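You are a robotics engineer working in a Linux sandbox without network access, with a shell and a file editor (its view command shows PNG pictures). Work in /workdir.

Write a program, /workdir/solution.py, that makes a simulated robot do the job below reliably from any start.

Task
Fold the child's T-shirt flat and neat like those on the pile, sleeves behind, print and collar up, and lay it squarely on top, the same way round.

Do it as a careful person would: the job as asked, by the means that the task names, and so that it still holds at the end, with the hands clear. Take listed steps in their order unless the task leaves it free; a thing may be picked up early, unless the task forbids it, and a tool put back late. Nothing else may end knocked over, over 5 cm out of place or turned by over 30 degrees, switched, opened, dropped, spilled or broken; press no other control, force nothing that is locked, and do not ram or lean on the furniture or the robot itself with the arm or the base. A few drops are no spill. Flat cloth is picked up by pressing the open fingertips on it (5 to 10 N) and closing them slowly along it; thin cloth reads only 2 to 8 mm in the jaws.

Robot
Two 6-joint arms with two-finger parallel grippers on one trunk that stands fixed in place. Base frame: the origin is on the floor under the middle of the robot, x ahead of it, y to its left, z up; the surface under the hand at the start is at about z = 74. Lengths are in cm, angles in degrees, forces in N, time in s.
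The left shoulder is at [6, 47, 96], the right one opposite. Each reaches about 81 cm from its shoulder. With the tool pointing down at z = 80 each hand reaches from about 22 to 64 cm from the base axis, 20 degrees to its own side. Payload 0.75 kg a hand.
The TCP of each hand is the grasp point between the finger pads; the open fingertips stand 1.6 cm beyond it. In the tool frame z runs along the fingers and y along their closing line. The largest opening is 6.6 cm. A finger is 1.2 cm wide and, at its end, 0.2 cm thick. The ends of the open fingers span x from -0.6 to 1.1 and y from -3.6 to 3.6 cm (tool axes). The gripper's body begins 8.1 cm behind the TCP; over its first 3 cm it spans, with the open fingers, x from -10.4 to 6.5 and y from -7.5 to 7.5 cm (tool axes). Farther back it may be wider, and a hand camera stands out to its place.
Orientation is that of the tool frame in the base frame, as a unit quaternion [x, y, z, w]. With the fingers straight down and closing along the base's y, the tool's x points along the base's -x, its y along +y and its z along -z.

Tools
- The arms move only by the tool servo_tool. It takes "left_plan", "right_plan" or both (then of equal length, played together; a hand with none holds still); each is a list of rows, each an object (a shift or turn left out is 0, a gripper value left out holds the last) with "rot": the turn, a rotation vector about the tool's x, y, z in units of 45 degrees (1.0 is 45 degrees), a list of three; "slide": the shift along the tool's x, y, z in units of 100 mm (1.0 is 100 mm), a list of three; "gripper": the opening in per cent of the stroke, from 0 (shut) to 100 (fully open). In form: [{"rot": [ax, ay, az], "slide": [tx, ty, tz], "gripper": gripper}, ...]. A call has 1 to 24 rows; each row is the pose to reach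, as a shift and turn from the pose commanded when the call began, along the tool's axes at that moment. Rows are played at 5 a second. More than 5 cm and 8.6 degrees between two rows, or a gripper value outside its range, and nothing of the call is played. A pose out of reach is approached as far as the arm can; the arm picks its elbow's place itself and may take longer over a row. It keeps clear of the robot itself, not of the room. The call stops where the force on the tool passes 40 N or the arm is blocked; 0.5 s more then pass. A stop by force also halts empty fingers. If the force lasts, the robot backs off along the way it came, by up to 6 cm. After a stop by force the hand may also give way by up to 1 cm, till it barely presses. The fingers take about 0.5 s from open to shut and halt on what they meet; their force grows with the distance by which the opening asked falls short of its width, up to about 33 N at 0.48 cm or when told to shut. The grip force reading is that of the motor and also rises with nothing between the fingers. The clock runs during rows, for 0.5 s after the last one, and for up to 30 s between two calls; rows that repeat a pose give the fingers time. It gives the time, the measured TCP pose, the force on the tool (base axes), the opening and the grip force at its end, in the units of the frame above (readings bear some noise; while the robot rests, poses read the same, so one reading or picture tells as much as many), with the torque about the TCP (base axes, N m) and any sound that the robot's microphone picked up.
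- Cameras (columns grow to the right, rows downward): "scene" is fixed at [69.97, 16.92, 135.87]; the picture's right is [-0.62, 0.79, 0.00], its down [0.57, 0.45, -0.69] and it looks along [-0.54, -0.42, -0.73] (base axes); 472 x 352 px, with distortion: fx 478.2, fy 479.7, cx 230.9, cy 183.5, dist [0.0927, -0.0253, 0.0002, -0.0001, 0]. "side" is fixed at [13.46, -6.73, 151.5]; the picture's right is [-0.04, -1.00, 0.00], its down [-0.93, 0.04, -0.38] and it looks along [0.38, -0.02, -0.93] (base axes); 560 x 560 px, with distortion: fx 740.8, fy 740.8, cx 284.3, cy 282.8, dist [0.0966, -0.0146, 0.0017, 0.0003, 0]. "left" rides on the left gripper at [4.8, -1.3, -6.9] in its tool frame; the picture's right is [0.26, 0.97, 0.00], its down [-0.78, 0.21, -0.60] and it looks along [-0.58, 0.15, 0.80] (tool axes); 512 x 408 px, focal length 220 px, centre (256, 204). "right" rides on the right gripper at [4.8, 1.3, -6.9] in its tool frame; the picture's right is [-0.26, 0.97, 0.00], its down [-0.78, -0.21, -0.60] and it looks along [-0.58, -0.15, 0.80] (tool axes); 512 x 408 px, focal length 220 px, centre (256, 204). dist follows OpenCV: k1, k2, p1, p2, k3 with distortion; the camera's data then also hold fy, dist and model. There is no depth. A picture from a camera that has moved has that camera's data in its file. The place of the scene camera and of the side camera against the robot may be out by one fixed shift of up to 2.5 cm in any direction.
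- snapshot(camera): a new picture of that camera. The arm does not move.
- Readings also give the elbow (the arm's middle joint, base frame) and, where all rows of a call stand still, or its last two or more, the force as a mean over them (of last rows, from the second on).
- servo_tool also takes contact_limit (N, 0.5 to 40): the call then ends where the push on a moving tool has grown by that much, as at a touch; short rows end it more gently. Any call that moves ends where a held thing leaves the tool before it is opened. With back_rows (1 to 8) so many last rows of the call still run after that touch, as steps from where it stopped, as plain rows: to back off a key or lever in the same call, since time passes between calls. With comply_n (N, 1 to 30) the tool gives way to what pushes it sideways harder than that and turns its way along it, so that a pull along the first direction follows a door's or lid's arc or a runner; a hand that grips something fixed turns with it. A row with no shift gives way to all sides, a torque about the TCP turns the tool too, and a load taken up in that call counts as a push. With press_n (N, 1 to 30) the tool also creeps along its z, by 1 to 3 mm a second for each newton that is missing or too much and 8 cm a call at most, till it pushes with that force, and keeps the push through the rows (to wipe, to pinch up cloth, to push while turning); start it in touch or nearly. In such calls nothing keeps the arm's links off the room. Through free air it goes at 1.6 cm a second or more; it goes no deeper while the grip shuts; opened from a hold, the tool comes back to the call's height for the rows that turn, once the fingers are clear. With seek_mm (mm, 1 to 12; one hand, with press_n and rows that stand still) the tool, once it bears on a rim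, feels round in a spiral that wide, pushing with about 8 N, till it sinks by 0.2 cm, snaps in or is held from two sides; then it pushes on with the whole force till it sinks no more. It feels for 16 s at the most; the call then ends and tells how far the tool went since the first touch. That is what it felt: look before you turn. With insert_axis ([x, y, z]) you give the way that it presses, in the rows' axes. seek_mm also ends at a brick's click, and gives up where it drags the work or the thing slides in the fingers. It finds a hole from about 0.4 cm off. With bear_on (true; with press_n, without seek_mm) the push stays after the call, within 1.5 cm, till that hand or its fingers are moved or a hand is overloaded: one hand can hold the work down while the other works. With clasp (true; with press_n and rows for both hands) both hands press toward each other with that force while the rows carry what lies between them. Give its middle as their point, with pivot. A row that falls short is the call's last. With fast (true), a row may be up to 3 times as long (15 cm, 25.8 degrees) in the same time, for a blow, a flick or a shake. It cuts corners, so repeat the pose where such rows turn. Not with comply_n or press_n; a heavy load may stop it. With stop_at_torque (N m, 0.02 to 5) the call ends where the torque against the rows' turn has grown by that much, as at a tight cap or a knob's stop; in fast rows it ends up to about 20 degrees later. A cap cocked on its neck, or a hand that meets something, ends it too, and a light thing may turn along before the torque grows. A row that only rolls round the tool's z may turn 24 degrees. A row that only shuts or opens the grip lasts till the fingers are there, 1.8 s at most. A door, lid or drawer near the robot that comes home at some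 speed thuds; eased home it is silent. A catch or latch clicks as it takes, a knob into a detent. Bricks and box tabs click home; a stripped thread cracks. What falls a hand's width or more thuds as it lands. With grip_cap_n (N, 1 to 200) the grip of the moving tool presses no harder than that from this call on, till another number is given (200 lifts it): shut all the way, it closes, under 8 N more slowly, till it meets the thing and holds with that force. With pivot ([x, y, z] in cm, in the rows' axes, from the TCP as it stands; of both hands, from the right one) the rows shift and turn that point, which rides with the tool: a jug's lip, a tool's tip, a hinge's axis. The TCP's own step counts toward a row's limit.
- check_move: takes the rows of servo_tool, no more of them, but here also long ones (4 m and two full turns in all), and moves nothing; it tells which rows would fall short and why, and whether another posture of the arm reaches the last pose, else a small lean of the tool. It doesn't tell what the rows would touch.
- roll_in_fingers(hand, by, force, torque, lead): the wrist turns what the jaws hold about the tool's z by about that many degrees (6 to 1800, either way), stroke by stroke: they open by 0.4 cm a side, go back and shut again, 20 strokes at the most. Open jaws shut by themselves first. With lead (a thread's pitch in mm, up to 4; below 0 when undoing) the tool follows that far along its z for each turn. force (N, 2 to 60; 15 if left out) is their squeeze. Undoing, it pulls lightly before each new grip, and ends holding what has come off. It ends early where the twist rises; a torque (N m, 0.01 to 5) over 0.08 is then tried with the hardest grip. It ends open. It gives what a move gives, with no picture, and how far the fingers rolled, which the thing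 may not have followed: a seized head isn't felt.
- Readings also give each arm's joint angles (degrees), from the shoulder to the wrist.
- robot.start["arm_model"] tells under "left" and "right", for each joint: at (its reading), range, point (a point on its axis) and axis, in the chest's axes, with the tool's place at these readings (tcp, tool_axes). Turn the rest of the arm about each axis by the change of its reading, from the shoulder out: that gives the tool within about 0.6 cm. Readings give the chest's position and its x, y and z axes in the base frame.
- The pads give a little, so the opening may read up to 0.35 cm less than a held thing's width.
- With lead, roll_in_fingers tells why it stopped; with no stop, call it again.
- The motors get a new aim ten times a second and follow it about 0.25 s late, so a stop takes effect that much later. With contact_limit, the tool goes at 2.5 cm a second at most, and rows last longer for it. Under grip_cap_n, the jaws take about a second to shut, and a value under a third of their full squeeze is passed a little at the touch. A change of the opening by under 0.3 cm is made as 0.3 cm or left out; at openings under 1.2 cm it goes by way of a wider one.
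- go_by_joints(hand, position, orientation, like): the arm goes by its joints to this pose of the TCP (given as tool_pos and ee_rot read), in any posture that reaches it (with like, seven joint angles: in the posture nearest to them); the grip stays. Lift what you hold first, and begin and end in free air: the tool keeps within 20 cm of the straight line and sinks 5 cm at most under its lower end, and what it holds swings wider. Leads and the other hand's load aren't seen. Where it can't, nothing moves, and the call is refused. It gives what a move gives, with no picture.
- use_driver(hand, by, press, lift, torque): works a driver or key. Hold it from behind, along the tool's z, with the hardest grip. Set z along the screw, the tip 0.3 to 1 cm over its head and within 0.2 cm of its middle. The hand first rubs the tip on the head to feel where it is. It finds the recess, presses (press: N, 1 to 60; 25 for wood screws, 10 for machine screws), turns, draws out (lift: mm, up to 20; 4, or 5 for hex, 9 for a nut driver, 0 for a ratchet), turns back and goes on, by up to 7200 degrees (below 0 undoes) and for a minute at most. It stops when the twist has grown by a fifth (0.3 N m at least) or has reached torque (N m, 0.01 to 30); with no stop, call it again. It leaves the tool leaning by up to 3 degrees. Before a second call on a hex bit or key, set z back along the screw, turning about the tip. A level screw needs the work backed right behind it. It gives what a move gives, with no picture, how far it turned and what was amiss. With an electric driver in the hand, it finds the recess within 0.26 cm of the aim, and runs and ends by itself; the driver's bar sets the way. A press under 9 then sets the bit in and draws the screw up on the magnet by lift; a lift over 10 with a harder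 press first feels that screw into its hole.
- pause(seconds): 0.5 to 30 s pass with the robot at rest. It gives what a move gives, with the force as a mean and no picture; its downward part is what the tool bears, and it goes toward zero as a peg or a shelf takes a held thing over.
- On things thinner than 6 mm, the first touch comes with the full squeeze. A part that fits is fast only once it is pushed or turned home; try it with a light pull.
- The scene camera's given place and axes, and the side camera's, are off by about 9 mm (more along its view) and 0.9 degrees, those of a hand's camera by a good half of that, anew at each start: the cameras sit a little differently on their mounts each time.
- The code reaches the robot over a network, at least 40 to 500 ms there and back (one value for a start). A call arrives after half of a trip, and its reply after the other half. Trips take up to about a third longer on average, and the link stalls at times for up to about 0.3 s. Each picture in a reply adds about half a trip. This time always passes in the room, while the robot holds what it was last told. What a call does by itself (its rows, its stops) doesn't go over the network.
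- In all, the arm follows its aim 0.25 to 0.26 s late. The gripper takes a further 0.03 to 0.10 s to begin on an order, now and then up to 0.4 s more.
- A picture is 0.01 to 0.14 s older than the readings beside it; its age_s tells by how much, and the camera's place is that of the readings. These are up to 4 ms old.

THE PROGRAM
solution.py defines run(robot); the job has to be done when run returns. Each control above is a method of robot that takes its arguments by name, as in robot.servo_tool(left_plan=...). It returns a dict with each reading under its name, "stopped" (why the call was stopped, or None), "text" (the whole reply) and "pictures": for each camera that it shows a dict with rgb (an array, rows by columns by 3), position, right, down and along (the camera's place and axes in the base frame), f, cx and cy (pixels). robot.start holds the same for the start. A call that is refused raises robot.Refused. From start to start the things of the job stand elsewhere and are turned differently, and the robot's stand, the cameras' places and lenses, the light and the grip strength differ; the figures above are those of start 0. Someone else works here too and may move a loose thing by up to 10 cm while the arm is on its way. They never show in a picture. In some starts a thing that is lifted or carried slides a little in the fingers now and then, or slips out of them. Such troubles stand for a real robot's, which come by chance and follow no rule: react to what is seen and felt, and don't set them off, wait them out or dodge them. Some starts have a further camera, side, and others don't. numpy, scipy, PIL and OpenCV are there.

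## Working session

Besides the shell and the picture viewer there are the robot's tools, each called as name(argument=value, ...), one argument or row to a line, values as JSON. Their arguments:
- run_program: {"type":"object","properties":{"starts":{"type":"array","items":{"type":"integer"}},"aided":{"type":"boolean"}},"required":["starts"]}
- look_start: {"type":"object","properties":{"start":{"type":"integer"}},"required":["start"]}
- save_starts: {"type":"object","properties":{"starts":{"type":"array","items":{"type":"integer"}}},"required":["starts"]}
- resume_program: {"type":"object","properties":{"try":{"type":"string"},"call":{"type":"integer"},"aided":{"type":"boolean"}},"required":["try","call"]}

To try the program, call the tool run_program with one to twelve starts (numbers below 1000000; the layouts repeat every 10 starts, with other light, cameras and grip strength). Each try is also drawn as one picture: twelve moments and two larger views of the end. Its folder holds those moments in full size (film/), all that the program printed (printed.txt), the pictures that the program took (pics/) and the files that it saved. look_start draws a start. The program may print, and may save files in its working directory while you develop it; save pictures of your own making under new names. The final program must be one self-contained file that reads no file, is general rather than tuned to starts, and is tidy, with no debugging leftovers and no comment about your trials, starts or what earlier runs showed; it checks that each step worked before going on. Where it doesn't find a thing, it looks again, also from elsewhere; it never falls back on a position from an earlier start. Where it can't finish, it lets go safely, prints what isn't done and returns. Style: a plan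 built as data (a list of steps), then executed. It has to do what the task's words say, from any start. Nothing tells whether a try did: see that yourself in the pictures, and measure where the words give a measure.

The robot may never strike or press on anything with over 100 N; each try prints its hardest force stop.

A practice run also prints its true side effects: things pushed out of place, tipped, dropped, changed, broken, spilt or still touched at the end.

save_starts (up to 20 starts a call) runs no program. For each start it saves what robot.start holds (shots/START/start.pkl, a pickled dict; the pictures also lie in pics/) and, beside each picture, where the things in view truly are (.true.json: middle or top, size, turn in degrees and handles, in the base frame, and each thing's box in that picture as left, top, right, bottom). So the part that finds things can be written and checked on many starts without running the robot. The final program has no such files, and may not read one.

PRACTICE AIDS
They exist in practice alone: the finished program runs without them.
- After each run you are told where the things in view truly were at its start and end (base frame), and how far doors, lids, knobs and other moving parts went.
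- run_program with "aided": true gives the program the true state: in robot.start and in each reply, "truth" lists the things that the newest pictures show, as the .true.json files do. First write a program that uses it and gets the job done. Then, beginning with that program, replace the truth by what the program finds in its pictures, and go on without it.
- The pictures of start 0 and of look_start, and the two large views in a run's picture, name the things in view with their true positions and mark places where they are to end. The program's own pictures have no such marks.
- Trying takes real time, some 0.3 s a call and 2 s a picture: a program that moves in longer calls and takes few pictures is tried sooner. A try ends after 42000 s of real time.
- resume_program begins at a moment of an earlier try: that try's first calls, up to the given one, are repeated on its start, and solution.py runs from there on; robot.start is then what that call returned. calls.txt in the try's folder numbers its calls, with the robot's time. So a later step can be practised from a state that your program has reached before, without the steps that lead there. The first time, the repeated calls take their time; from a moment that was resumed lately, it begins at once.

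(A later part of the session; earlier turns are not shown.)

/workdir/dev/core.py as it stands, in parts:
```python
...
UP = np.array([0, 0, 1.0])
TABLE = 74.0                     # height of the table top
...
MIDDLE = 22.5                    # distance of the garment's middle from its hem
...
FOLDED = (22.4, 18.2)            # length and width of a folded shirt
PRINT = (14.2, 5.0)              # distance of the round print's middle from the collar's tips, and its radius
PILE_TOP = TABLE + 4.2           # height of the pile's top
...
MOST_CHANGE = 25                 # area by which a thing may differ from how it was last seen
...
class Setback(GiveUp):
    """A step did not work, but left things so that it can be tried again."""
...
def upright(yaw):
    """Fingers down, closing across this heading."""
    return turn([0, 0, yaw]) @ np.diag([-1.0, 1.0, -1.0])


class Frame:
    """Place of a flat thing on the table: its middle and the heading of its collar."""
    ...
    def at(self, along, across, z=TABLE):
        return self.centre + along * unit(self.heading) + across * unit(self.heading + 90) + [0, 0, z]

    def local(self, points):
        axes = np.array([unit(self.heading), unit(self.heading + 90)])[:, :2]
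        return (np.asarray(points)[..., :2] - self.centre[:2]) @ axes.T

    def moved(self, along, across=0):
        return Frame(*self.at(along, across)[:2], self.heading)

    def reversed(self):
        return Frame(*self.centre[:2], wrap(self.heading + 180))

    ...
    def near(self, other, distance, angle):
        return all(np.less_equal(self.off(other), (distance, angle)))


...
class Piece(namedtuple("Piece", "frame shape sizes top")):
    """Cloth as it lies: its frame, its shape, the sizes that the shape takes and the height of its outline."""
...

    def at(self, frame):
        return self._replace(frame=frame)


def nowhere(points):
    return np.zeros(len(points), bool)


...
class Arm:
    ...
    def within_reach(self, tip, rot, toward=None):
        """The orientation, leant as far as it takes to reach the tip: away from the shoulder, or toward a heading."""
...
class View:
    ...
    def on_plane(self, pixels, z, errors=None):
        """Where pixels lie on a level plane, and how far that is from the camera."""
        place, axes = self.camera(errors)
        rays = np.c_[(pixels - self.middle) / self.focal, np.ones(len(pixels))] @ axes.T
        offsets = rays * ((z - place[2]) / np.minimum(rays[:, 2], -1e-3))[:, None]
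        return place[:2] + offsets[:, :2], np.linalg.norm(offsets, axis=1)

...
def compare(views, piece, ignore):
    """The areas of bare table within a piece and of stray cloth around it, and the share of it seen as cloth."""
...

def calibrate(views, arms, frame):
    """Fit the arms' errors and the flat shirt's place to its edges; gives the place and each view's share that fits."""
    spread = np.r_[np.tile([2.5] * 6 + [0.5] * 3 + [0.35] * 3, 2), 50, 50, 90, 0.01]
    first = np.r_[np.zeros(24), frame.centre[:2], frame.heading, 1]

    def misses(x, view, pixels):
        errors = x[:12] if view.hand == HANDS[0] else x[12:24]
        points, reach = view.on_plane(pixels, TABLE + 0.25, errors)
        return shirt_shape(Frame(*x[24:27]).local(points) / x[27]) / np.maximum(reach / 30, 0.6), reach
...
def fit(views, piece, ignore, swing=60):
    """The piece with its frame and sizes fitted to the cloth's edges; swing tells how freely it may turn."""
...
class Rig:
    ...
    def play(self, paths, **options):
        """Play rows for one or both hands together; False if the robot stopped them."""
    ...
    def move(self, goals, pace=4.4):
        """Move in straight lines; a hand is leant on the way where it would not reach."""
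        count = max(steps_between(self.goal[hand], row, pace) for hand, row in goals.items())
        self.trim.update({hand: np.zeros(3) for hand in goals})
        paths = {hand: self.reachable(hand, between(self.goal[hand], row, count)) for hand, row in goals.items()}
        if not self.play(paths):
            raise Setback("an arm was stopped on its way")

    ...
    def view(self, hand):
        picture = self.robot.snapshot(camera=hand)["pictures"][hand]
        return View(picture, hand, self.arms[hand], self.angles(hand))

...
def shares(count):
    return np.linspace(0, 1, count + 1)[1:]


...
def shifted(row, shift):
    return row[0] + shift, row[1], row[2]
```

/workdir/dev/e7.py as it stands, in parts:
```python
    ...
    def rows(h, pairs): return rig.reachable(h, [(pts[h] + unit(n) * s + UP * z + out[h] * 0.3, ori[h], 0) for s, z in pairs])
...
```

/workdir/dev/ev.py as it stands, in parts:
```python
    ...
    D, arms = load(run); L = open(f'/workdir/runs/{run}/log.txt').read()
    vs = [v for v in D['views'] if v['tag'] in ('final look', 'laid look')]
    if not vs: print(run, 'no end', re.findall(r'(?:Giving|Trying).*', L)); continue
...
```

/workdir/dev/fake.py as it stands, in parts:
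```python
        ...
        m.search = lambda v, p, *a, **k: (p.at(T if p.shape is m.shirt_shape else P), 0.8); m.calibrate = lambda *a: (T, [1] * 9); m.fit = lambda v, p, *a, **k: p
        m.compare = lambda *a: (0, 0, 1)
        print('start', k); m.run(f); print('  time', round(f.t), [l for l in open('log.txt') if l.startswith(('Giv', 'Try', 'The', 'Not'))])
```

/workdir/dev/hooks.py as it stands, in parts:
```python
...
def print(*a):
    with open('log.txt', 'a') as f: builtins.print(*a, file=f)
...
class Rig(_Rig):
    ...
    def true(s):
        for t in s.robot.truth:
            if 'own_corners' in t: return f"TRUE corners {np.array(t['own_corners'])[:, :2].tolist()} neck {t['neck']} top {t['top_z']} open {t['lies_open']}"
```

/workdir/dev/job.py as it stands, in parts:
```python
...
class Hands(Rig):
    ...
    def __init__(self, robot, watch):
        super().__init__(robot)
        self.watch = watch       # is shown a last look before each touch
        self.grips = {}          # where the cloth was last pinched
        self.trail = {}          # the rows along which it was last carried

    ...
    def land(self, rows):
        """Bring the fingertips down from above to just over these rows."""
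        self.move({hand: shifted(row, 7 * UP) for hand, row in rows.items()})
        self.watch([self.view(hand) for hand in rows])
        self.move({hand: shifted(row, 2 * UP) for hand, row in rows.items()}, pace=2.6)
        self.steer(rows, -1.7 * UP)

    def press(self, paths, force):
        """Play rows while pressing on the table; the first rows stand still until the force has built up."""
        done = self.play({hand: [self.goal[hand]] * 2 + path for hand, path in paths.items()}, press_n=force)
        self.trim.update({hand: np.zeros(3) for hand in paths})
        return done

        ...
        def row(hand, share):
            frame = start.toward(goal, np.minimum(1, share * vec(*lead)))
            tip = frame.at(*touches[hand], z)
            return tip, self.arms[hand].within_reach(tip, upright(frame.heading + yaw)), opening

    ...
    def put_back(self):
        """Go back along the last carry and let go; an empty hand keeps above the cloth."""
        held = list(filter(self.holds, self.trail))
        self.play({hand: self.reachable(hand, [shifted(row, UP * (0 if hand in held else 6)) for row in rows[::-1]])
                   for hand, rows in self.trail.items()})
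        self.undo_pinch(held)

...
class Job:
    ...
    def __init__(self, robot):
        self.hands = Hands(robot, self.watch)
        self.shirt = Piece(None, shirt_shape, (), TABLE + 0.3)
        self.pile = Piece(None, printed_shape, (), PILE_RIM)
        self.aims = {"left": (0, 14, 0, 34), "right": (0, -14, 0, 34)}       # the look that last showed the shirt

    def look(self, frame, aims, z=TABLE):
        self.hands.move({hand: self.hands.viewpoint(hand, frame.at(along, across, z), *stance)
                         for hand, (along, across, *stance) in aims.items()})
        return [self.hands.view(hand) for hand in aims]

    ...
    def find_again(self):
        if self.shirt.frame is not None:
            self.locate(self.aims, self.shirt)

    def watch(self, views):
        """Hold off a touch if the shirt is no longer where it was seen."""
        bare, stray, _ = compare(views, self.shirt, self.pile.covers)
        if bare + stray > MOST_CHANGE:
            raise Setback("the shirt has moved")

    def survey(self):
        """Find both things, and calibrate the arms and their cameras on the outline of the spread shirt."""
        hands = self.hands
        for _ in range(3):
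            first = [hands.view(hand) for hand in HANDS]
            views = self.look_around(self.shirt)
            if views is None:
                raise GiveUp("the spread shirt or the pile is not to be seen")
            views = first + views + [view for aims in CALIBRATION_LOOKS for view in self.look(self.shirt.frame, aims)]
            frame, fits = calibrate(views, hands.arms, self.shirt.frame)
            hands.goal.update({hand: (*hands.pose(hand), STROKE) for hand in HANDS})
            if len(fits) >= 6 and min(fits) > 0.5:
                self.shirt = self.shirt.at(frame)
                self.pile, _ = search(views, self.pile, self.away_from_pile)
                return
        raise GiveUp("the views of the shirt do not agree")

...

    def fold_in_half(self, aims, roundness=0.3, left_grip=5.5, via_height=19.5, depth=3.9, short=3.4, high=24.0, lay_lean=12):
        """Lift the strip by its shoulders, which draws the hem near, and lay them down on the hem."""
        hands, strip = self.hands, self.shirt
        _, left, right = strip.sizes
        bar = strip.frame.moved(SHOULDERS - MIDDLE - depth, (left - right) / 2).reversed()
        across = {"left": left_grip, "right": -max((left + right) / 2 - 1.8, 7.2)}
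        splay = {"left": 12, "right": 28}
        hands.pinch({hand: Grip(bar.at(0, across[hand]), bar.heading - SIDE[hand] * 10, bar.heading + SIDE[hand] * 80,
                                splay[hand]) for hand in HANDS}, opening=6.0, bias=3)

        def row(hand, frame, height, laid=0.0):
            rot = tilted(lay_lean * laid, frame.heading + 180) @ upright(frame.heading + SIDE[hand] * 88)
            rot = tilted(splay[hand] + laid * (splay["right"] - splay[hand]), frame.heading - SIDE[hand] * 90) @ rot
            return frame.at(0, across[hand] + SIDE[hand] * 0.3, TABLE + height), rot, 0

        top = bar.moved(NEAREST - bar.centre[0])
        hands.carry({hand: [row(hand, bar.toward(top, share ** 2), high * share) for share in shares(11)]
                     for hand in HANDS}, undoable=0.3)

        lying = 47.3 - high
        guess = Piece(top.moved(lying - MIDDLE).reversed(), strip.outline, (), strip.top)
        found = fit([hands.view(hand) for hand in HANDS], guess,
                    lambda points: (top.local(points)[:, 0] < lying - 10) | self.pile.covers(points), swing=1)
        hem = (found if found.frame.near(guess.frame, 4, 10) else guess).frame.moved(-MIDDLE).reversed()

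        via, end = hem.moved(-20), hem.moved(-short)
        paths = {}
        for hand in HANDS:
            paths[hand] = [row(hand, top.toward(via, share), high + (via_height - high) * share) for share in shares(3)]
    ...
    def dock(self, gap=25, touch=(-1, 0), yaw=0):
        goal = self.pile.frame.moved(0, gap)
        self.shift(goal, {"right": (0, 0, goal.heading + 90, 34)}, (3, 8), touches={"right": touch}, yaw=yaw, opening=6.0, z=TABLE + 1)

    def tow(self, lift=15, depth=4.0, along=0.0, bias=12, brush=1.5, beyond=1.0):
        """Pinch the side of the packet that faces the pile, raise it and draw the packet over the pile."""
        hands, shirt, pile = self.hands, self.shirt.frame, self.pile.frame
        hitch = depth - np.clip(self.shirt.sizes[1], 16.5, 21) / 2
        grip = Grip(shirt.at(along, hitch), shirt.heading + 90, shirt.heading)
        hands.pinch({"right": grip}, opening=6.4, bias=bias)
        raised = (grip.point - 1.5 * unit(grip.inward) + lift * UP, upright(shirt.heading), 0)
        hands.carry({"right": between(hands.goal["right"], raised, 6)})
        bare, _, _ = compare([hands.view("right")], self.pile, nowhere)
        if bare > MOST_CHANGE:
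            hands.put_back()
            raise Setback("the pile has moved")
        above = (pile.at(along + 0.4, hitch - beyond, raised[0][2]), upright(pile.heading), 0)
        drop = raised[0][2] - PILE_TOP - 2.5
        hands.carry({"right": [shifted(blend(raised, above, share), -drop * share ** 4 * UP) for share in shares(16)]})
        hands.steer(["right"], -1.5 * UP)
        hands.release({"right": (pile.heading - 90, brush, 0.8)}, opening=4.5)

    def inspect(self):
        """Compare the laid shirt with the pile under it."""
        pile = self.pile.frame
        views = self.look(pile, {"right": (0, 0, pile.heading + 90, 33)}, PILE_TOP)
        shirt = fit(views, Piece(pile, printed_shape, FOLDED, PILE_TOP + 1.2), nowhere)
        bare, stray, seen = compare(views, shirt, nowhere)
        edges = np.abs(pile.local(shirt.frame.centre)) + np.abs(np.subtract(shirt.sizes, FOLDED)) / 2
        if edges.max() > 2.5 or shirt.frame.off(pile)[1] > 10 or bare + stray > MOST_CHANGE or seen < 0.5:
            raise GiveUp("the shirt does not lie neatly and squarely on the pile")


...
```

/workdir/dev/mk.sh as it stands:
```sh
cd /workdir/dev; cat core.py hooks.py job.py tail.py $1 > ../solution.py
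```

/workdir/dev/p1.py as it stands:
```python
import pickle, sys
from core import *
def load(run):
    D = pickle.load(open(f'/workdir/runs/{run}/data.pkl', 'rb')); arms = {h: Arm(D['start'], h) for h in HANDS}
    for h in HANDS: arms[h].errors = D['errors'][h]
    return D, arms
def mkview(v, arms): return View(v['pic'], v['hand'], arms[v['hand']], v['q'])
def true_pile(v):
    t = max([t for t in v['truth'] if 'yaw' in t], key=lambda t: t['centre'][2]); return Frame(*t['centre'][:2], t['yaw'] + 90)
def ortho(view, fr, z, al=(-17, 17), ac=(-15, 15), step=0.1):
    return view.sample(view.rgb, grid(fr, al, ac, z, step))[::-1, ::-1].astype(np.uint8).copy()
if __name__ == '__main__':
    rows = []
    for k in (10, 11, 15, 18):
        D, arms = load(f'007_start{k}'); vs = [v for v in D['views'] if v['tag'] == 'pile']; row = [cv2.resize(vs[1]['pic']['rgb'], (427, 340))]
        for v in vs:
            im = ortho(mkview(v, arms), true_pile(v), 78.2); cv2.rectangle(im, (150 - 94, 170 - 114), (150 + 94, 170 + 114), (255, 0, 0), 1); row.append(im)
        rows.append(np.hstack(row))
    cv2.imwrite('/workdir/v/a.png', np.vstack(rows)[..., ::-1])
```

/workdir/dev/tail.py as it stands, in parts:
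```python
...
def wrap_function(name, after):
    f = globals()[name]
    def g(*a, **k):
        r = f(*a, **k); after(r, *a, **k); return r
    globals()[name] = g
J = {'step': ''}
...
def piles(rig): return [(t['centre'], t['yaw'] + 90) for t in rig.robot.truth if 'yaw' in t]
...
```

```bash
cd /workdir/dev; cat > ed.py <<'E'
class Ed:
    def __init__(s, f): s.f = f; s.s = open(f).read()
    def sub(s, a, b):
        assert s.s.count(a) == 1, (s.s.count(a), a)
        s.s = s.s.replace(a, b); open(s.f, 'w').write(s.s)
    def span(s, a, b, new): s.sub(s.s[s.s.index(a):s.s.index(b, s.s.index(a))], new)
E
python3 - <<'E'
from ed import Ed
j = Ed('job.py'); c = Ed('core.py')
j.sub('''        self.watch = watch       # is shown a last look before each touch
''', '''        self.watch = watch       # judges a last look before each touch, and may take the hands up to look better
''')
j.sub('''        self.move({hand: shifted(row, 7 * UP) for hand, row in rows.items()})
        self.watch([self.view(hand) for hand in rows])
''', '''        above = {hand: shifted(row, 7 * UP) for hand, row in rows.items()}
        self.move(above)
        if not self.watch([self.view(hand) for hand in rows]):
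            self.move(above)
''')
j.span("    def watch(self, views):", "    def survey", '''    def watch(self, views):
        """True if the views show the shirt where it was; else it is found again, and a setback raised if it has moved."""
        frame = self.shirt.frame
        bare, stray, _ = compare(views, self.shirt, self.pile.covers)
        if bare + stray < MOST_CHANGE and fit(views, self.shirt.rigid(), self.pile.covers, swing=1).frame.near(frame, 1.5, 5):
            return True
        self.find_again()
        if not self.shirt.frame.near(frame, 1.0, 4):
            raise Setback("the shirt has moved")
        return False

''')
c.sub('''    def at(self, frame):
        return self._replace(frame=frame)
''', '''    def at(self, frame):
        return self._replace(frame=frame)

    def rigid(self):
        """The same piece with its sizes fixed."""
        return self._replace(shape=self.outline, sizes=())
''')
j.sub("Piece(top.moved(lying - MIDDLE).reversed(), strip.outline, (), strip.top)", "strip.rigid().at(top.moved(lying - MIDDLE).reversed())")
c.sub('''def calibrate(''', '''def shows_print(view, frame, z):
    """Whether a view shows the purple middle of the print where a folded shirt in this frame has it."""
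    red, green, blue = cv2.GaussianBlur(view.rgb.astype(np.float32), (0, 0), 1).transpose(2, 0, 1)
    pixels = np.argwhere((blue > 1.15 * green) & (red > 1.05 * green) & (blue > 60))[:, ::-1]
    offsets = frame.local(view.on_plane(pixels, z)[0]) - [FOLDED[0] / 2 - PRINT[0], 0]
    offsets = offsets[np.linalg.norm(offsets, axis=1) < 6]
    return len(offsets) > 20 and np.linalg.norm(np.median(offsets, axis=0)) < 2


def calibrate(''')
j.span('        bare, _, _ = compare([hands.view("right")]', "        above = (pile.at", '''        if self.pile_doubts < 2 and not shows_print(hands.view("right"), pile, PILE_TOP):
            self.pile_doubts += 1
            hands.put_back()
            raise Setback("the pile seems to have moved")
''')
j.sub('''        self.aims = {"left": (0, 14''', '''        self.pile_doubts = 0     # how often the shirt was put back to measure the pile anew
        self.aims = {"left": (0, 14''')
j.sub('{"right": (0, 0, goal.heading + 90, 34)}', '{"right": (0, -2, goal.heading + 90, 35)}')
j.sub('{"right": (0, 0, pile.heading + 90, 33)}, PILE_TOP)', '{"right": (0, -2, pile.heading + 90, 35)}, PILE_TOP)')
j.sub("brush=1.5, beyond=1.0):", "brush=1.5, beyond=1.0, power=4, twist=0, ahead=0.4):")
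j.sub("share ** 4", "share ** power")
j.sub("(pile.at(along + 0.4, hitch - beyond, raised[0][2]), upright(pile.heading), 0)", "(pile.at(along + ahead, hitch - beyond, raised[0][2]), upright(pile.heading + twist), 0)")
j.sub("roundness=0.3,", "roundness=0.35,")
j.sub("lay_lean=12):", "lay_lean=12, right_in=1.8, apart=0.3):")
j.sub("-max((left + right) / 2 - 1.8, 7.2)}", "-max((left + right) / 2 - right_in, 6.6)}")
j.sub("SIDE[hand] * 0.3, TABLE", "SIDE[hand] * apart, TABLE")
E
cat > v12.py <<'E'
def V(half, stroke=None, **tow): return dict(half=half, tow=tow, stroke=stroke)
S1 = ((-6, -6.5), (-2.5, -0.5), 0.0, 3); S2 = ((-5, -4), (-2.5, 0), 6.0, 3); S3 = ((-3, -4), (-5, -2), 0.0, 1.5)
VAR = {0: V({}, S1, along=-1.2), 1: V({}, S2, along=-2.5), 2: V(dict(left_grip=4.8), S1, along=-1.2, power=2), 3: V(dict(apart=0.7), S3, along=-3.5), 4: V(dict(right_in=2.4), S2, along=-1.2, depth=3.0),
       5: V({}, S3, along=-1.2, depth=5.0), 6: V(dict(left_grip=4.8, apart=0.7), S1, along=-2.0, depth=3.0, power=2), 7: V(dict(depth=4.5, short=4.0), S2, along=-2.0, lift=13.5),
       8: V(dict(apart=0.7, right_in=1.2), S1, along=0, twist=-6), 9: V(dict(depth=3.4, short=3.0), S3, along=-2.0, bias=6)}
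wrap_function('shows_print', lambda r, *a: print("PRINT", r))
def extra(job):
    rig = job.hands; (a, b), (da, db), opening, force = VAR[J['layout']]['stroke']; pile = job.pile.frame; J['step'] = rig.tag = 'stroke'
    rig.watch = lambda views: True; row = lambda s: (lambda tip: (tip, rig.arms['right'].within_reach(tip, upright(pile.heading)), opening))(pile.at(a + s * da, b + s * db, PILE_TOP + 1.6))
    rig.land({'right': row(0)}); rig.press({'right': [row(0)] * 3 + [row(s) for s in shares(5)]}, force)
    rig.play({'right': [shifted(rig.goal['right'], h * UP) for h in (2, 4.5, 8)]})
    J['step'] = 'laid'; job.look(pile, {"right": (0, -2, pile.heading + 90, 35)}, PILE_TOP); print("LAID", piles(rig), rig.true())
E
sh mk.sh v12.py; sed -i "s/m.compare = lambda \*a: (0, 0, 1)/m.compare = lambda *a: (0, 0, 1); m.shows_print = lambda *a: True/" fake.py; python3 fake.py 0 1 2 3 4 5 6 7 8 9
python3 - <<'E'
from look import *
import glob
for run in sorted(glob.glob('../runs/011*')):
    D, arms = load(run[8:]); F = Frame(*[m for m in D['marks'] if m['tag'] == 'pile look'][-1]['frame']); w = [mkview(v, arms) for v in D['views'] if v['tag'] == 'tow carry'][0]
    print([int(shows_print(w, F.moved(*d), PILE_TOP)) for d in ((0,0),(3,0),(-3,0),(0,3),(0,-3),(8,0),(0,9))], end=' ')
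E
```

```text
start 0
  time 171 ['The shirt lies folded on the pile.\n']
start 1
  time 170 ['The shirt lies folded on the pile.\n']
start 2
  time 168 ['The shirt lies folded on the pile.\n']
start 3
  time 169 ['The shirt lies folded on the pile.\n']
start 4
  time 170 ['The shirt lies folded on the pile.\n']
start 5
  time 171 ['The shirt lies folded on the pile.\n']
start 6
  time 172 ['The shirt lies folded on the pile.\n']
start 7
  time 171 ['The shirt lies folded on the pile.\n']
start 8
  time 169 ['The shirt lies folded on the pile.\n']
start 9
  time 170 ['The shirt lies folded on the pile.\n']
[1, 0, 0, 0, 0, 0, 0] [1, 0, 0, 0, 0, 0, 0] [1, 0, 0, 0, 0, 0, 0] [1, 0, 0, 0, 0, 0, 0] [1, 0, 0, 0, 0, 0, 0] [1, 0, 0, 0, 0, 0, 0] [1, 0, 0, 0, 0, 0, 0] [1, 0, 0, 0, 0, 0, 0] [1, 0, 0, 0, 0, 0, 0] [1, 0, 0, 1, 0, 0, 0] [1, 0, 0, 0, 0, 0, 0] [1, 0, 0, 0, 0, 0, 0] 
```

run_program(
  starts=[30,41,32,33,34,45,36,37,38,39,40,51],
  aided=true,
)

```text
start 30: the program ran to its end; ended at 204 s after 130 calls; force stops 0; side effects: none; picture: runs/012_start30/film.png
truly, at the start (base frame, cm): teal class t-shirt middle [42.6, -0.9, 74.2], its own corners (two of the hem, then the upper outer ends) [[20.0, -18.2, 74.2], [19.0, 15.1, 74.2], [53.3, 24.7, 74.3], [54.8, -25.8, 74.3]], the middle of its top edge [62.9, -0.3, 74.2], 100% lying open; folded class t-shirt middle [41.8, -45.9, 77.1], turned -74.0 degrees; folded class t-shirt middle [42.8, -44.7, 75.0], turned -77.0 degrees
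truly, at the end (base frame, cm): teal class t-shirt middle [40.1, -46.2, 79.4], its own corners (two of the hem, then the upper outer ends) [[46.1, -37.4, 79.0], [48.3, -47.2, 79.0], [41.4, -41.9, 79.4], [44.7, -46.7, 80.5]], the middle of its top edge [50.4, -43.3, 78.9], 29% lying open; folded class t-shirt middle [41.8, -46.0, 77.1], turned -74.0 degrees; folded class t-shirt middle [42.8, -44.7, 75.0], turned -77.0 degrees

start 41: the program ran to its end; ended at 182 s after 130 calls; force stops 0; side effects: none; picture: runs/012_start41/film.png
truly, at the start (base frame, cm): teal class t-shirt middle [42.3, 14.7, 74.2], its own corners (two of the hem, then the upper outer ends) [[19.4, -2.3, 74.2], [18.9, 31.0, 74.2], [53.3, 40.1, 74.2], [54.2, -10.3, 74.3]], the middle of its top edge [62.6, 15.0, 74.2], 100% lying open; folded class t-shirt middle [45.2, -32.6, 77.1], turned -118.0 degrees; folded class t-shirt middle [46.1, -32.3, 75.0], turned -121.0 degrees
truly, at the end (base frame, cm): teal class t-shirt middle [42.0, -31.8, 79.3], its own corners (two of the hem, then the upper outer ends) [[51.2, -31.4, 79.3], [47.8, -37.1, 78.4], [45.0, -28.8, 79.6], [45.9, -35.5, 79.6]], the middle of its top edge [52.1, -35.3, 78.3], 28% lying open; folded class t-shirt middle [45.2, -32.6, 77.1], turned -118.0 degrees; folded class t-shirt middle [46.1, -32.3, 75.0], turned -121.0 degrees

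start 32: the program ran to its end; ended at 215 s after 130 calls; force stops 0; side effects: none; picture: runs/012_start32/film.png
truly, at the start (base frame, cm): teal class t-shirt middle [48.4, 10.5, 74.2], its own corners (two of the hem, then the upper outer ends) [[26.3, -7.4, 74.2], [24.3, 25.8, 74.2], [58.4, 36.4, 74.3], [61.3, -14.0, 74.3]], the middle of its top edge [68.7, 11.7, 74.2], 100% lying open; folded class t-shirt middle [43.3, -32.3, 77.1], turned -106.0 degrees; folded class t-shirt middle [44.3, -32.2, 75.0], turned -109.0 degrees
truly, at the end (base frame, cm): teal class t-shirt middle [41.0, -30.5, 79.2], its own corners (two of the hem, then the upper outer ends) [[50.9, -28.9, 79.3], [48.2, -36.0, 79.0], [45.6, -27.0, 80.0], [45.4, -34.3, 79.9]], the middle of its top edge [51.8, -32.8, 78.3], 27% lying open; folded class t-shirt middle [43.1, -33.6, 77.1], turned -102.0 degrees; folded class t-shirt middle [44.2, -32.6, 75.0], turned -108.0 degrees

start 33: the program ran to its end; ended at 198 s after 137 calls; force stops 0; side effects: none; picture: runs/012_start33/film.png
truly, at the start (base frame, cm): teal class t-shirt middle [45.1, 9.2, 74.2], its own corners (two of the hem, then the upper outer ends) [[24.0, -10.0, 74.2], [20.2, 23.1, 74.2], [53.7, 35.5, 74.3], [59.3, -14.6, 74.3]], the middle of its top edge [65.3, 11.4, 74.2], 100% lying open
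truly, at the end (base frame, cm): teal class t-shirt middle [36.0, -39.5, 79.3], its own corners (two of the hem, then the upper outer ends) [[45.7, -37.4, 79.2], [43.0, -44.2, 79.5], [39.4, -36.8, 80.6], [41.6, -37.9, 79.4]], the middle of its top edge [46.1, -40.3, 78.7], 25% lying open; folded class t-shirt middle [41.5, -40.5, 77.1], turned -104.0 degrees; folded class t-shirt middle [42.5, -40.6, 75.0], turned -107.0 degrees

start 34: the program ran to its end; ended at 191 s after 130 calls; force stops 0; side effects: none; picture: runs/012_start34/film.png
truly, at the start (base frame, cm): teal class t-shirt middle [47.2, 14.1, 74.2], its own corners (two of the hem, then the upper outer ends) [[27.6, -6.6, 74.2], [21.3, 26.1, 74.2], [53.7, 41.1, 74.3], [63.2, -8.5, 74.3]], the middle of its top edge [67.1, 18.0, 74.2], 100% lying open; folded class t-shirt middle [48.2, -34.6, 77.1], turned -62.0 degrees; folded class t-shirt middle [48.8, -34.2, 75.0], turned -65.0 degrees
truly, at the end (base frame, cm): teal class t-shirt middle [45.9, -35.0, 79.4], its own corners (two of the hem, then the upper outer ends) [[51.5, -26.5, 79.2], [55.0, -33.9, 78.8], [46.3, -29.8, 79.8], [48.6, -30.7, 78.6]], the middle of its top edge [55.1, -28.9, 78.3], 29% lying open; folded class t-shirt middle [48.2, -34.7, 77.1], turned -62.0 degrees; folded class t-shirt middle [48.8, -34.2, 75.0], turned -65.0 degrees

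start 45: the program ran to its end; ended at 198 s after 130 calls; force stops 0; side effects: none; picture: runs/012_start45/film.png
truly, at the start (base frame, cm): teal class t-shirt middle [43.8, -12.1, 74.2], its own corners (two of the hem, then the upper outer ends) [[22.1, -30.6, 74.2], [19.4, 2.5, 74.2], [53.2, 13.9, 74.3], [57.3, -36.4, 74.3]], the middle of its top edge [64.0, -10.5, 74.2], 100% lying open; folded class t-shirt middle [51.1, -56.3, 77.1], turned -106.0 degrees; folded class t-shirt middle [52.1, -56.2, 75.0], turned -108.0 degrees
truly, at the end (base frame, cm): teal class t-shirt middle [46.0, -56.2, 79.2], its own corners (two of the hem, then the upper outer ends) [[56.0, -55.8, 79.2], [53.5, -62.0, 79.1], [49.2, -52.7, 79.8], [51.2, -55.4, 78.7]], the middle of its top edge [56.1, -59.5, 78.5], 27% lying open; folded class t-shirt middle [51.1, -56.3, 77.1], turned -106.0 degrees; folded class t-shirt middle [52.1, -56.2, 75.0], turned -108.0 degrees

start 36: the program ran to its end; ended at 228 s after 130 calls; force stops 0; side effects: none; picture: runs/012_start36/film.png
truly, at the start (base frame, cm): teal class t-shirt middle [46.0, -8.2, 74.2], its own corners (two of the hem, then the upper outer ends) [[23.5, -25.7, 74.2], [22.3, 7.6, 74.2], [56.6, 17.5, 74.3], [58.4, -33.0, 74.3]], the middle of its top edge [66.3, -7.4, 74.2], 100% lying open; folded class t-shirt middle [38.8, -52.4, 77.1], turned -70.0 degrees; folded class t-shirt middle [39.6, -51.4, 75.0], turned -73.0 degrees
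truly, at the end (base frame, cm): teal class t-shirt middle [36.5, -52.8, 79.4], its own corners (two of the hem, then the upper outer ends) [[43.2, -46.3, 79.9], [45.0, -53.1, 79.6], [38.0, -48.1, 80.1], [41.6, -54.8, 80.0]], the middle of its top edge [45.8, -49.2, 78.5], 27% lying open; folded class t-shirt middle [39.2, -53.5, 77.1], turned -66.0 degrees; folded class t-shirt middle [39.7, -51.7, 75.0], turned -72.0 degrees

start 37: the program ran to its end; ended at 191 s after 130 calls; force stops 0; side effects: none; picture: runs/012_start37/film.png
truly, at the start (base frame, cm): teal class t-shirt middle [42.8, -4.4, 74.2], its own corners (two of the hem, then the upper outer ends) [[20.8, -22.5, 74.2], [18.6, 10.7, 74.2], [52.6, 21.6, 74.3], [55.9, -28.8, 74.3]], the middle of its top edge [63.0, -3.0, 74.2], 100% lying open; folded class t-shirt middle [43.7, -50.4, 77.1], turned -65.0 degrees; folded class t-shirt middle [44.4, -49.8, 75.0], turned -68.0 degrees
truly, at the end (base frame, cm): teal class t-shirt middle [41.1, -51.1, 79.3], its own corners (two of the hem, then the upper outer ends) [[46.0, -43.6, 79.3], [49.5, -49.9, 79.3], [42.2, -46.1, 79.5], [47.1, -51.8, 80.5]], the middle of its top edge [50.5, -46.4, 78.9], 28% lying open; folded class t-shirt middle [43.7, -50.5, 77.1], turned -65.0 degrees; folded class t-shirt middle [44.4, -49.8, 75.0], turned -68.0 degrees

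start 38: the program ran to its end; ended at 192 s after 130 calls; force stops 0; side effects: none; picture: runs/012_start38/film.png
truly, at the start (base frame, cm): teal class t-shirt middle [48.7, 9.4, 74.2], its own corners (two of the hem, then the upper outer ends) [[22.2, -1.1, 74.2], [30.2, 31.2, 74.2], [65.9, 31.2, 74.3], [53.8, -17.8, 74.3]], the middle of its top edge [68.4, 4.6, 74.2], 100% lying open; folded class t-shirt middle [42.3, -28.5, 77.1], turned -91.0 degrees; folded class t-shirt middle [43.3, -28.3, 75.0], turned -94.0 degrees
truly, at the end (base frame, cm): teal class t-shirt middle [40.7, -28.2, 79.5], its own corners (two of the hem, then the upper outer ends) [[50.5, -22.6, 79.1], [49.2, -32.6, 79.1], [44.4, -24.8, 81.0], [44.3, -27.3, 78.6]], the middle of its top edge [51.6, -28.9, 78.3], 28% lying open; folded class t-shirt middle [42.3, -28.5, 77.1], turned -91.0 degrees; folded class t-shirt middle [43.3, -28.3, 75.0], turned -94.0 degrees

start 39: the program ran to its end; ended at 196 s after 133 calls; force stops 0; side effects: none; picture: runs/012_start39/film.png
truly, at the start (base frame, cm): teal class t-shirt middle [43.3, 3.6, 74.2], its own corners (two of the hem, then the upper outer ends) [[20.5, -13.4, 74.2], [19.9, 19.9, 74.2], [54.4, 29.0, 74.3], [55.2, -21.4, 74.3]], the middle of its top edge [63.6, 4.0, 74.2], 100% lying open; folded class t-shirt middle [39.6, -35.3, 77.1], turned -72.0 degrees; folded class t-shirt middle [40.5, -34.2, 75.0], turned -75.0 degrees
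truly, at the end (base frame, cm): teal class t-shirt middle [37.4, -36.2, 79.5], its own corners (two of the hem, then the upper outer ends) [[44.0, -28.5, 79.2], [46.6, -37.6, 79.1], [39.3, -33.9, 80.0], [41.8, -33.8, 78.8]], the middle of its top edge [46.9, -32.5, 79.1], 29% lying open; folded class t-shirt middle [39.6, -35.3, 77.1], turned -72.0 degrees; folded class t-shirt middle [40.5, -34.2, 75.0], turned -75.0 degrees

start 40: the program ran to its end; ended at 236 s after 130 calls; force stops 0; side effects: none; picture: runs/012_start40/film.png
truly, at the start (base frame, cm): teal class t-shirt middle [42.6, -0.9, 74.2], its own corners (two of the hem, then the upper outer ends) [[20.0, -18.2, 74.2], [19.0, 15.1, 74.2], [53.3, 24.7, 74.3], [54.8, -25.8, 74.3]], the middle of its top edge [62.9, -0.3, 74.2], 100% lying open; folded class t-shirt middle [41.8, -45.9, 77.1], turned -74.0 degrees; folded class t-shirt middle [42.8, -44.7, 75.0], turned -77.0 degrees
truly, at the end (base frame, cm): teal class t-shirt middle [39.6, -46.8, 79.3], its own corners (two of the hem, then the upper outer ends) [[45.4, -39.4, 79.2], [48.2, -46.8, 79.1], [41.2, -42.2, 79.4], [45.3, -44.0, 79.0]], the middle of its top edge [49.8, -43.6, 78.3], 30% lying open; folded class t-shirt middle [41.8, -46.0, 77.1], turned -75.0 degrees; folded class t-shirt middle [42.8, -44.7, 75.0], turned -77.0 degrees

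start 51: the program ran to its end; ended at 207 s after 130 calls; force stops 0; side effects: none; picture: runs/012_start51/film.png
truly, at the start (base frame, cm): teal class t-shirt middle [42.3, 14.7, 74.2], its own corners (two of the hem, then the upper outer ends) [[19.4, -2.3, 74.2], [18.9, 31.0, 74.2], [53.3, 40.1, 74.2], [54.2, -10.3, 74.3]], the middle of its top edge [62.6, 15.0, 74.2], 100% lying open; folded class t-shirt middle [45.2, -32.6, 77.1], turned -118.0 degrees
truly, at the end (base frame, cm): teal class t-shirt middle [42.0, -31.2, 79.4], its own corners (two of the hem, then the upper outer ends) [[52.2, -29.5, 79.1], [48.1, -38.0, 78.5], [45.6, -28.0, 80.4], [47.5, -28.6, 79.1]], the middle of its top edge [51.6, -34.1, 78.7], 28% lying open; folded class t-shirt middle [45.2, -32.6, 77.1], turned -118.0 degrees; folded class t-shirt middle [46.1, -32.3, 75.0], turned -121.0 degrees
```

```bash
cd /workdir/dev; python3 - <<'E'
s=open('ev.py').read()
s=s.replace("vs = [v for v in D['views'] if v['tag'] in ('final look', 'laid look')]","vs = [v for v in D['views'] if v['tag'] == __import__('os').environ.get('T', 'final look')]")
open('ev.py','w').write(s)
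E
R=$(cd ../runs; ls -d 012_*); python3 ev.py ../v/a.png $R; T='laid look' python3 ev.py ../v/c.png $R | cut -c1-95,140-; R=15 N=256 python3 look.py ../v/b.png 6 '^half look' $(cd ../runs; ls -d 012_*); python3 -c "
import cv2,numpy as np
cv2.imwrite('../v/a.png',np.vstack([cv2.imread('../v/%s.png'%k) for k in 'ba']))"; grep -H "PRINT\|Trying\|Giving" ../runs/012*/log.txt | grep -v True
```

```text
start30   along [ -9.6 -12.9   8.2   7.3] across [-10.5  -6.9  11.3   7.9] neck [ 9.1  0.3] 0.5 hem [ 6.5  7.   6.  -3.1] cuffs [ 4.  -1.4] top [3.7, 3.5] 3.9 ['Giving up: the shirt does not lie neatly and squarely on the pile.']
start32   along [-10.9 -12.9   8.1   7.5] across [-6.7 -6.6 12.1 10.7] neck [ 8.6  3. ] 0.1 hem [ 6.6  6.3  5.6 -1.2] cuffs [ 7.1 -0.1] top [3.6, 3.2] 3.3 
start33   along [ -9.6 -14.5   4.9   3.7] across [-10.6  -4.3  12.5   7.1] neck [ 5.8  4.1] 0.4 hem [ 4.8  6.4  3.1 -0.7] cuffs [ 5.2  4.5] top [5.7, 5.7, 5.4] 5.1 ['Giving up: the shirt does not lie neatly and squarely on the pile.']
start34   along [ -9.5 -13.    9.4   7. ] across [-9.2 -6.1 11.7  7.7] neck [ 9.1  2.3] 0.1 hem [ 6.7  5.7  6.5 -2.2] cuffs [ 5.2  3.4] top [3.7, 3.7] 3.6 ['Giving up: the shirt does not lie neatly and squarely on the pile.']
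start36   along [-10.7 -12.    9.2   8.1] across [-7.5 -5.1 11.2 10.8] neck [ 7.8  1.5] 0.3 hem [ 6.6  5.   5.6 -1.9] cuffs [ 5.4 -2. ] top [3.6, 3.4] 3.5 
start37   along [-10.  -13.9   8.    6.4] across [-9.8 -5.5 11.2  8.1] neck [ 8.   1.1] 0.5 hem [ 5.   5.2  5.6 -1.9] cuffs [ 4.6 -2.6] top [3.2, 3.2] 3.9 
start38   along [ -9.9 -11.5   9.5   7. ] across [-9.  -8.6 11.2  8.2] neck [ 9.9  0.5] 0.1 hem [ 8.1  6.1  7.2 -3.8] cuffs [ 3.8  1.2] top [4.0, 3.8] 3.9 
start39   along [ -9.6 -13.2   9.6   7. ] across [-10.4  -6.9  10.5   7.6] neck [ 8.3  1.4] 0.8 hem [ 6.3  5.2  6.1 -4.3] cuffs [ 1.7  0.8] top [3.9, 3.6] 3.8 
start40   along [-10.  -13.6   9.9   4.7] across [-10.5  -8.3  11.7   7.7] neck [ 8.3  0.2] 0.1 hem [ 5.3  5.3  6.1 -2.5] cuffs [ 3.7  1. ] top [4.0, 3.7] 3.9 ['Giving up: the shirt does not lie neatly and squarely on the pile.']
start41   along [ -9.8 -14.4   7.4   5.6] across [-11.3  -7.3  10.8   6.7] neck [ 7.3  0.9] 0.1 hem [ 4.8  3.9  4.5 -2.7] cuffs [ 3.3 -2.3] top [4.1, 4.2] 4.3 ['Giving up: the shirt does not lie neatly and squarely on the pile.']
start45   along [ -9.8 -11.9   9.7   7. ] across [-9.6 -7.1 10.9  7.5] neck [ 9.   1.5] 0.1 hem [ 7.2  4.4  7.1 -2.4] cuffs [ 5.   3.1] top [3.6, 3.5] 3.9 
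start51   along [ -9.1 -14.6   9.1   2.8] across [-11.7  -1.8  12.1   5.9] neck [ 6.2  2.2] 0.3 hem [ 4.7  6.   5.4 -3.5] cuffs [ 4.3  4.6] top [4.7, 3.9] 4.0 ['Giving up: the shirt does not lie neatly and squarely on the pile.']
start30   along [-10.2 -13.    8.2   7.3] across [-10.5  -6.8  11.3   8.1] neck [ 9.   0.2] 0.7 top [3.7, 3.5] 3.8 ['Giving up: the shirt does not lie neatly and squarely on the pile.']
start32   along [-12.2 -13.2   7.3   7.6] across [-6.7 -7.  11.9 10.9] neck [ 8.3  2.6] 0.1 hem [3.6, 3.2] 3.1 
start33   along [-12.8 -15.1   3.1   2.7] across [-11.3  -7.3   9.7   7.5] neck [ 4.4  1.3] 0.5 top [5.7, 5.7, 5.4] 5.1 ['Giving up: the shirt does not lie neatly and squarely on the pile.']
start34   along [ -9.7 -13.2   8.9   7.2] across [-9.7 -6.8 11.4  8. ] neck [ 8.8  1.9] 0.1 hem [3.7, 3.7] 3.1 ['Giving up: the shirt does not lie neatly and squarely on the pile.']
start36   along [-11.6 -12.1   8.6   8.2] across [-7.5 -5.9 11.  11.1] neck [ 7.8  1.2] 0.3 hem [3.6, 3.4] 3.3 
start37   along [-10.6 -13.9   7.9   6.4] across [-9.8 -5.8 11.3  8.3] neck [ 7.9  0.8] 0.7 hem [3.2, 3.2] 3.7 
start38   along [-11.1 -11.8   8.2   7. ] across [-9.2 -9.6 11.1  8.5] neck [ 9.3 -0.2] 0.1 hem [4.0, 3.8] 3.6 
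start39   along [-10.3 -13.3   8.4   5.5] across [-10.7  -8.2  11.4   7.7] neck [ 7.8  0.4] 0.9 top [3.9, 3.6] 3.8 
start40   along [-10.9 -13.8   9.3   4.5] across [-10.8  -8.7  11.7   7.6] neck [ 8.3  0.2] 0.1 top [4.0, 3.7] 3.1 ['Giving up: the shirt does not lie neatly and squarely on the pile.']
start41   along [-10.6 -14.3   6.9   5.4] across [-11.4  -8.   10.7   7. ] neck [ 7.4  0.9] 0.1 top [4.1, 4.2] 3.9 ['Giving up: the shirt does not lie neatly and squarely on the pile.']
start45   along [-13.6 -13.7   5.2   5. ] across [-10.3 -10.2   8.7   7.6] neck [ 5.7 -1.7] 0.3 top [3.6, 3.5] 3.3 
start51   along [-10.  -14.3   7.5   2.9] across [-11.7  -5.   12.1   6.2] neck [ 6.4  1.7] 0.5 top [4.7, 3.9] 3.8 ['Giving up: the shirt does not lie neatly and squarely on the pile.']
../runs/012_start30/log.txt:Giving up: the shirt does not lie neatly and squarely on the pile.
../runs/012_start33/log.txt:Giving up: the shirt does not lie neatly and squarely on the pile.
../runs/012_start34/log.txt:Giving up: the shirt does not lie neatly and squarely on the pile.
../runs/012_start40/log.txt:Giving up: the shirt does not lie neatly and squarely on the pile.
../runs/012_start41/log.txt:Giving up: the shirt does not lie neatly and squarely on the pile.
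../runs/012_start51/log.txt:Giving up: the shirt does not lie neatly and squarely on the pile.
```

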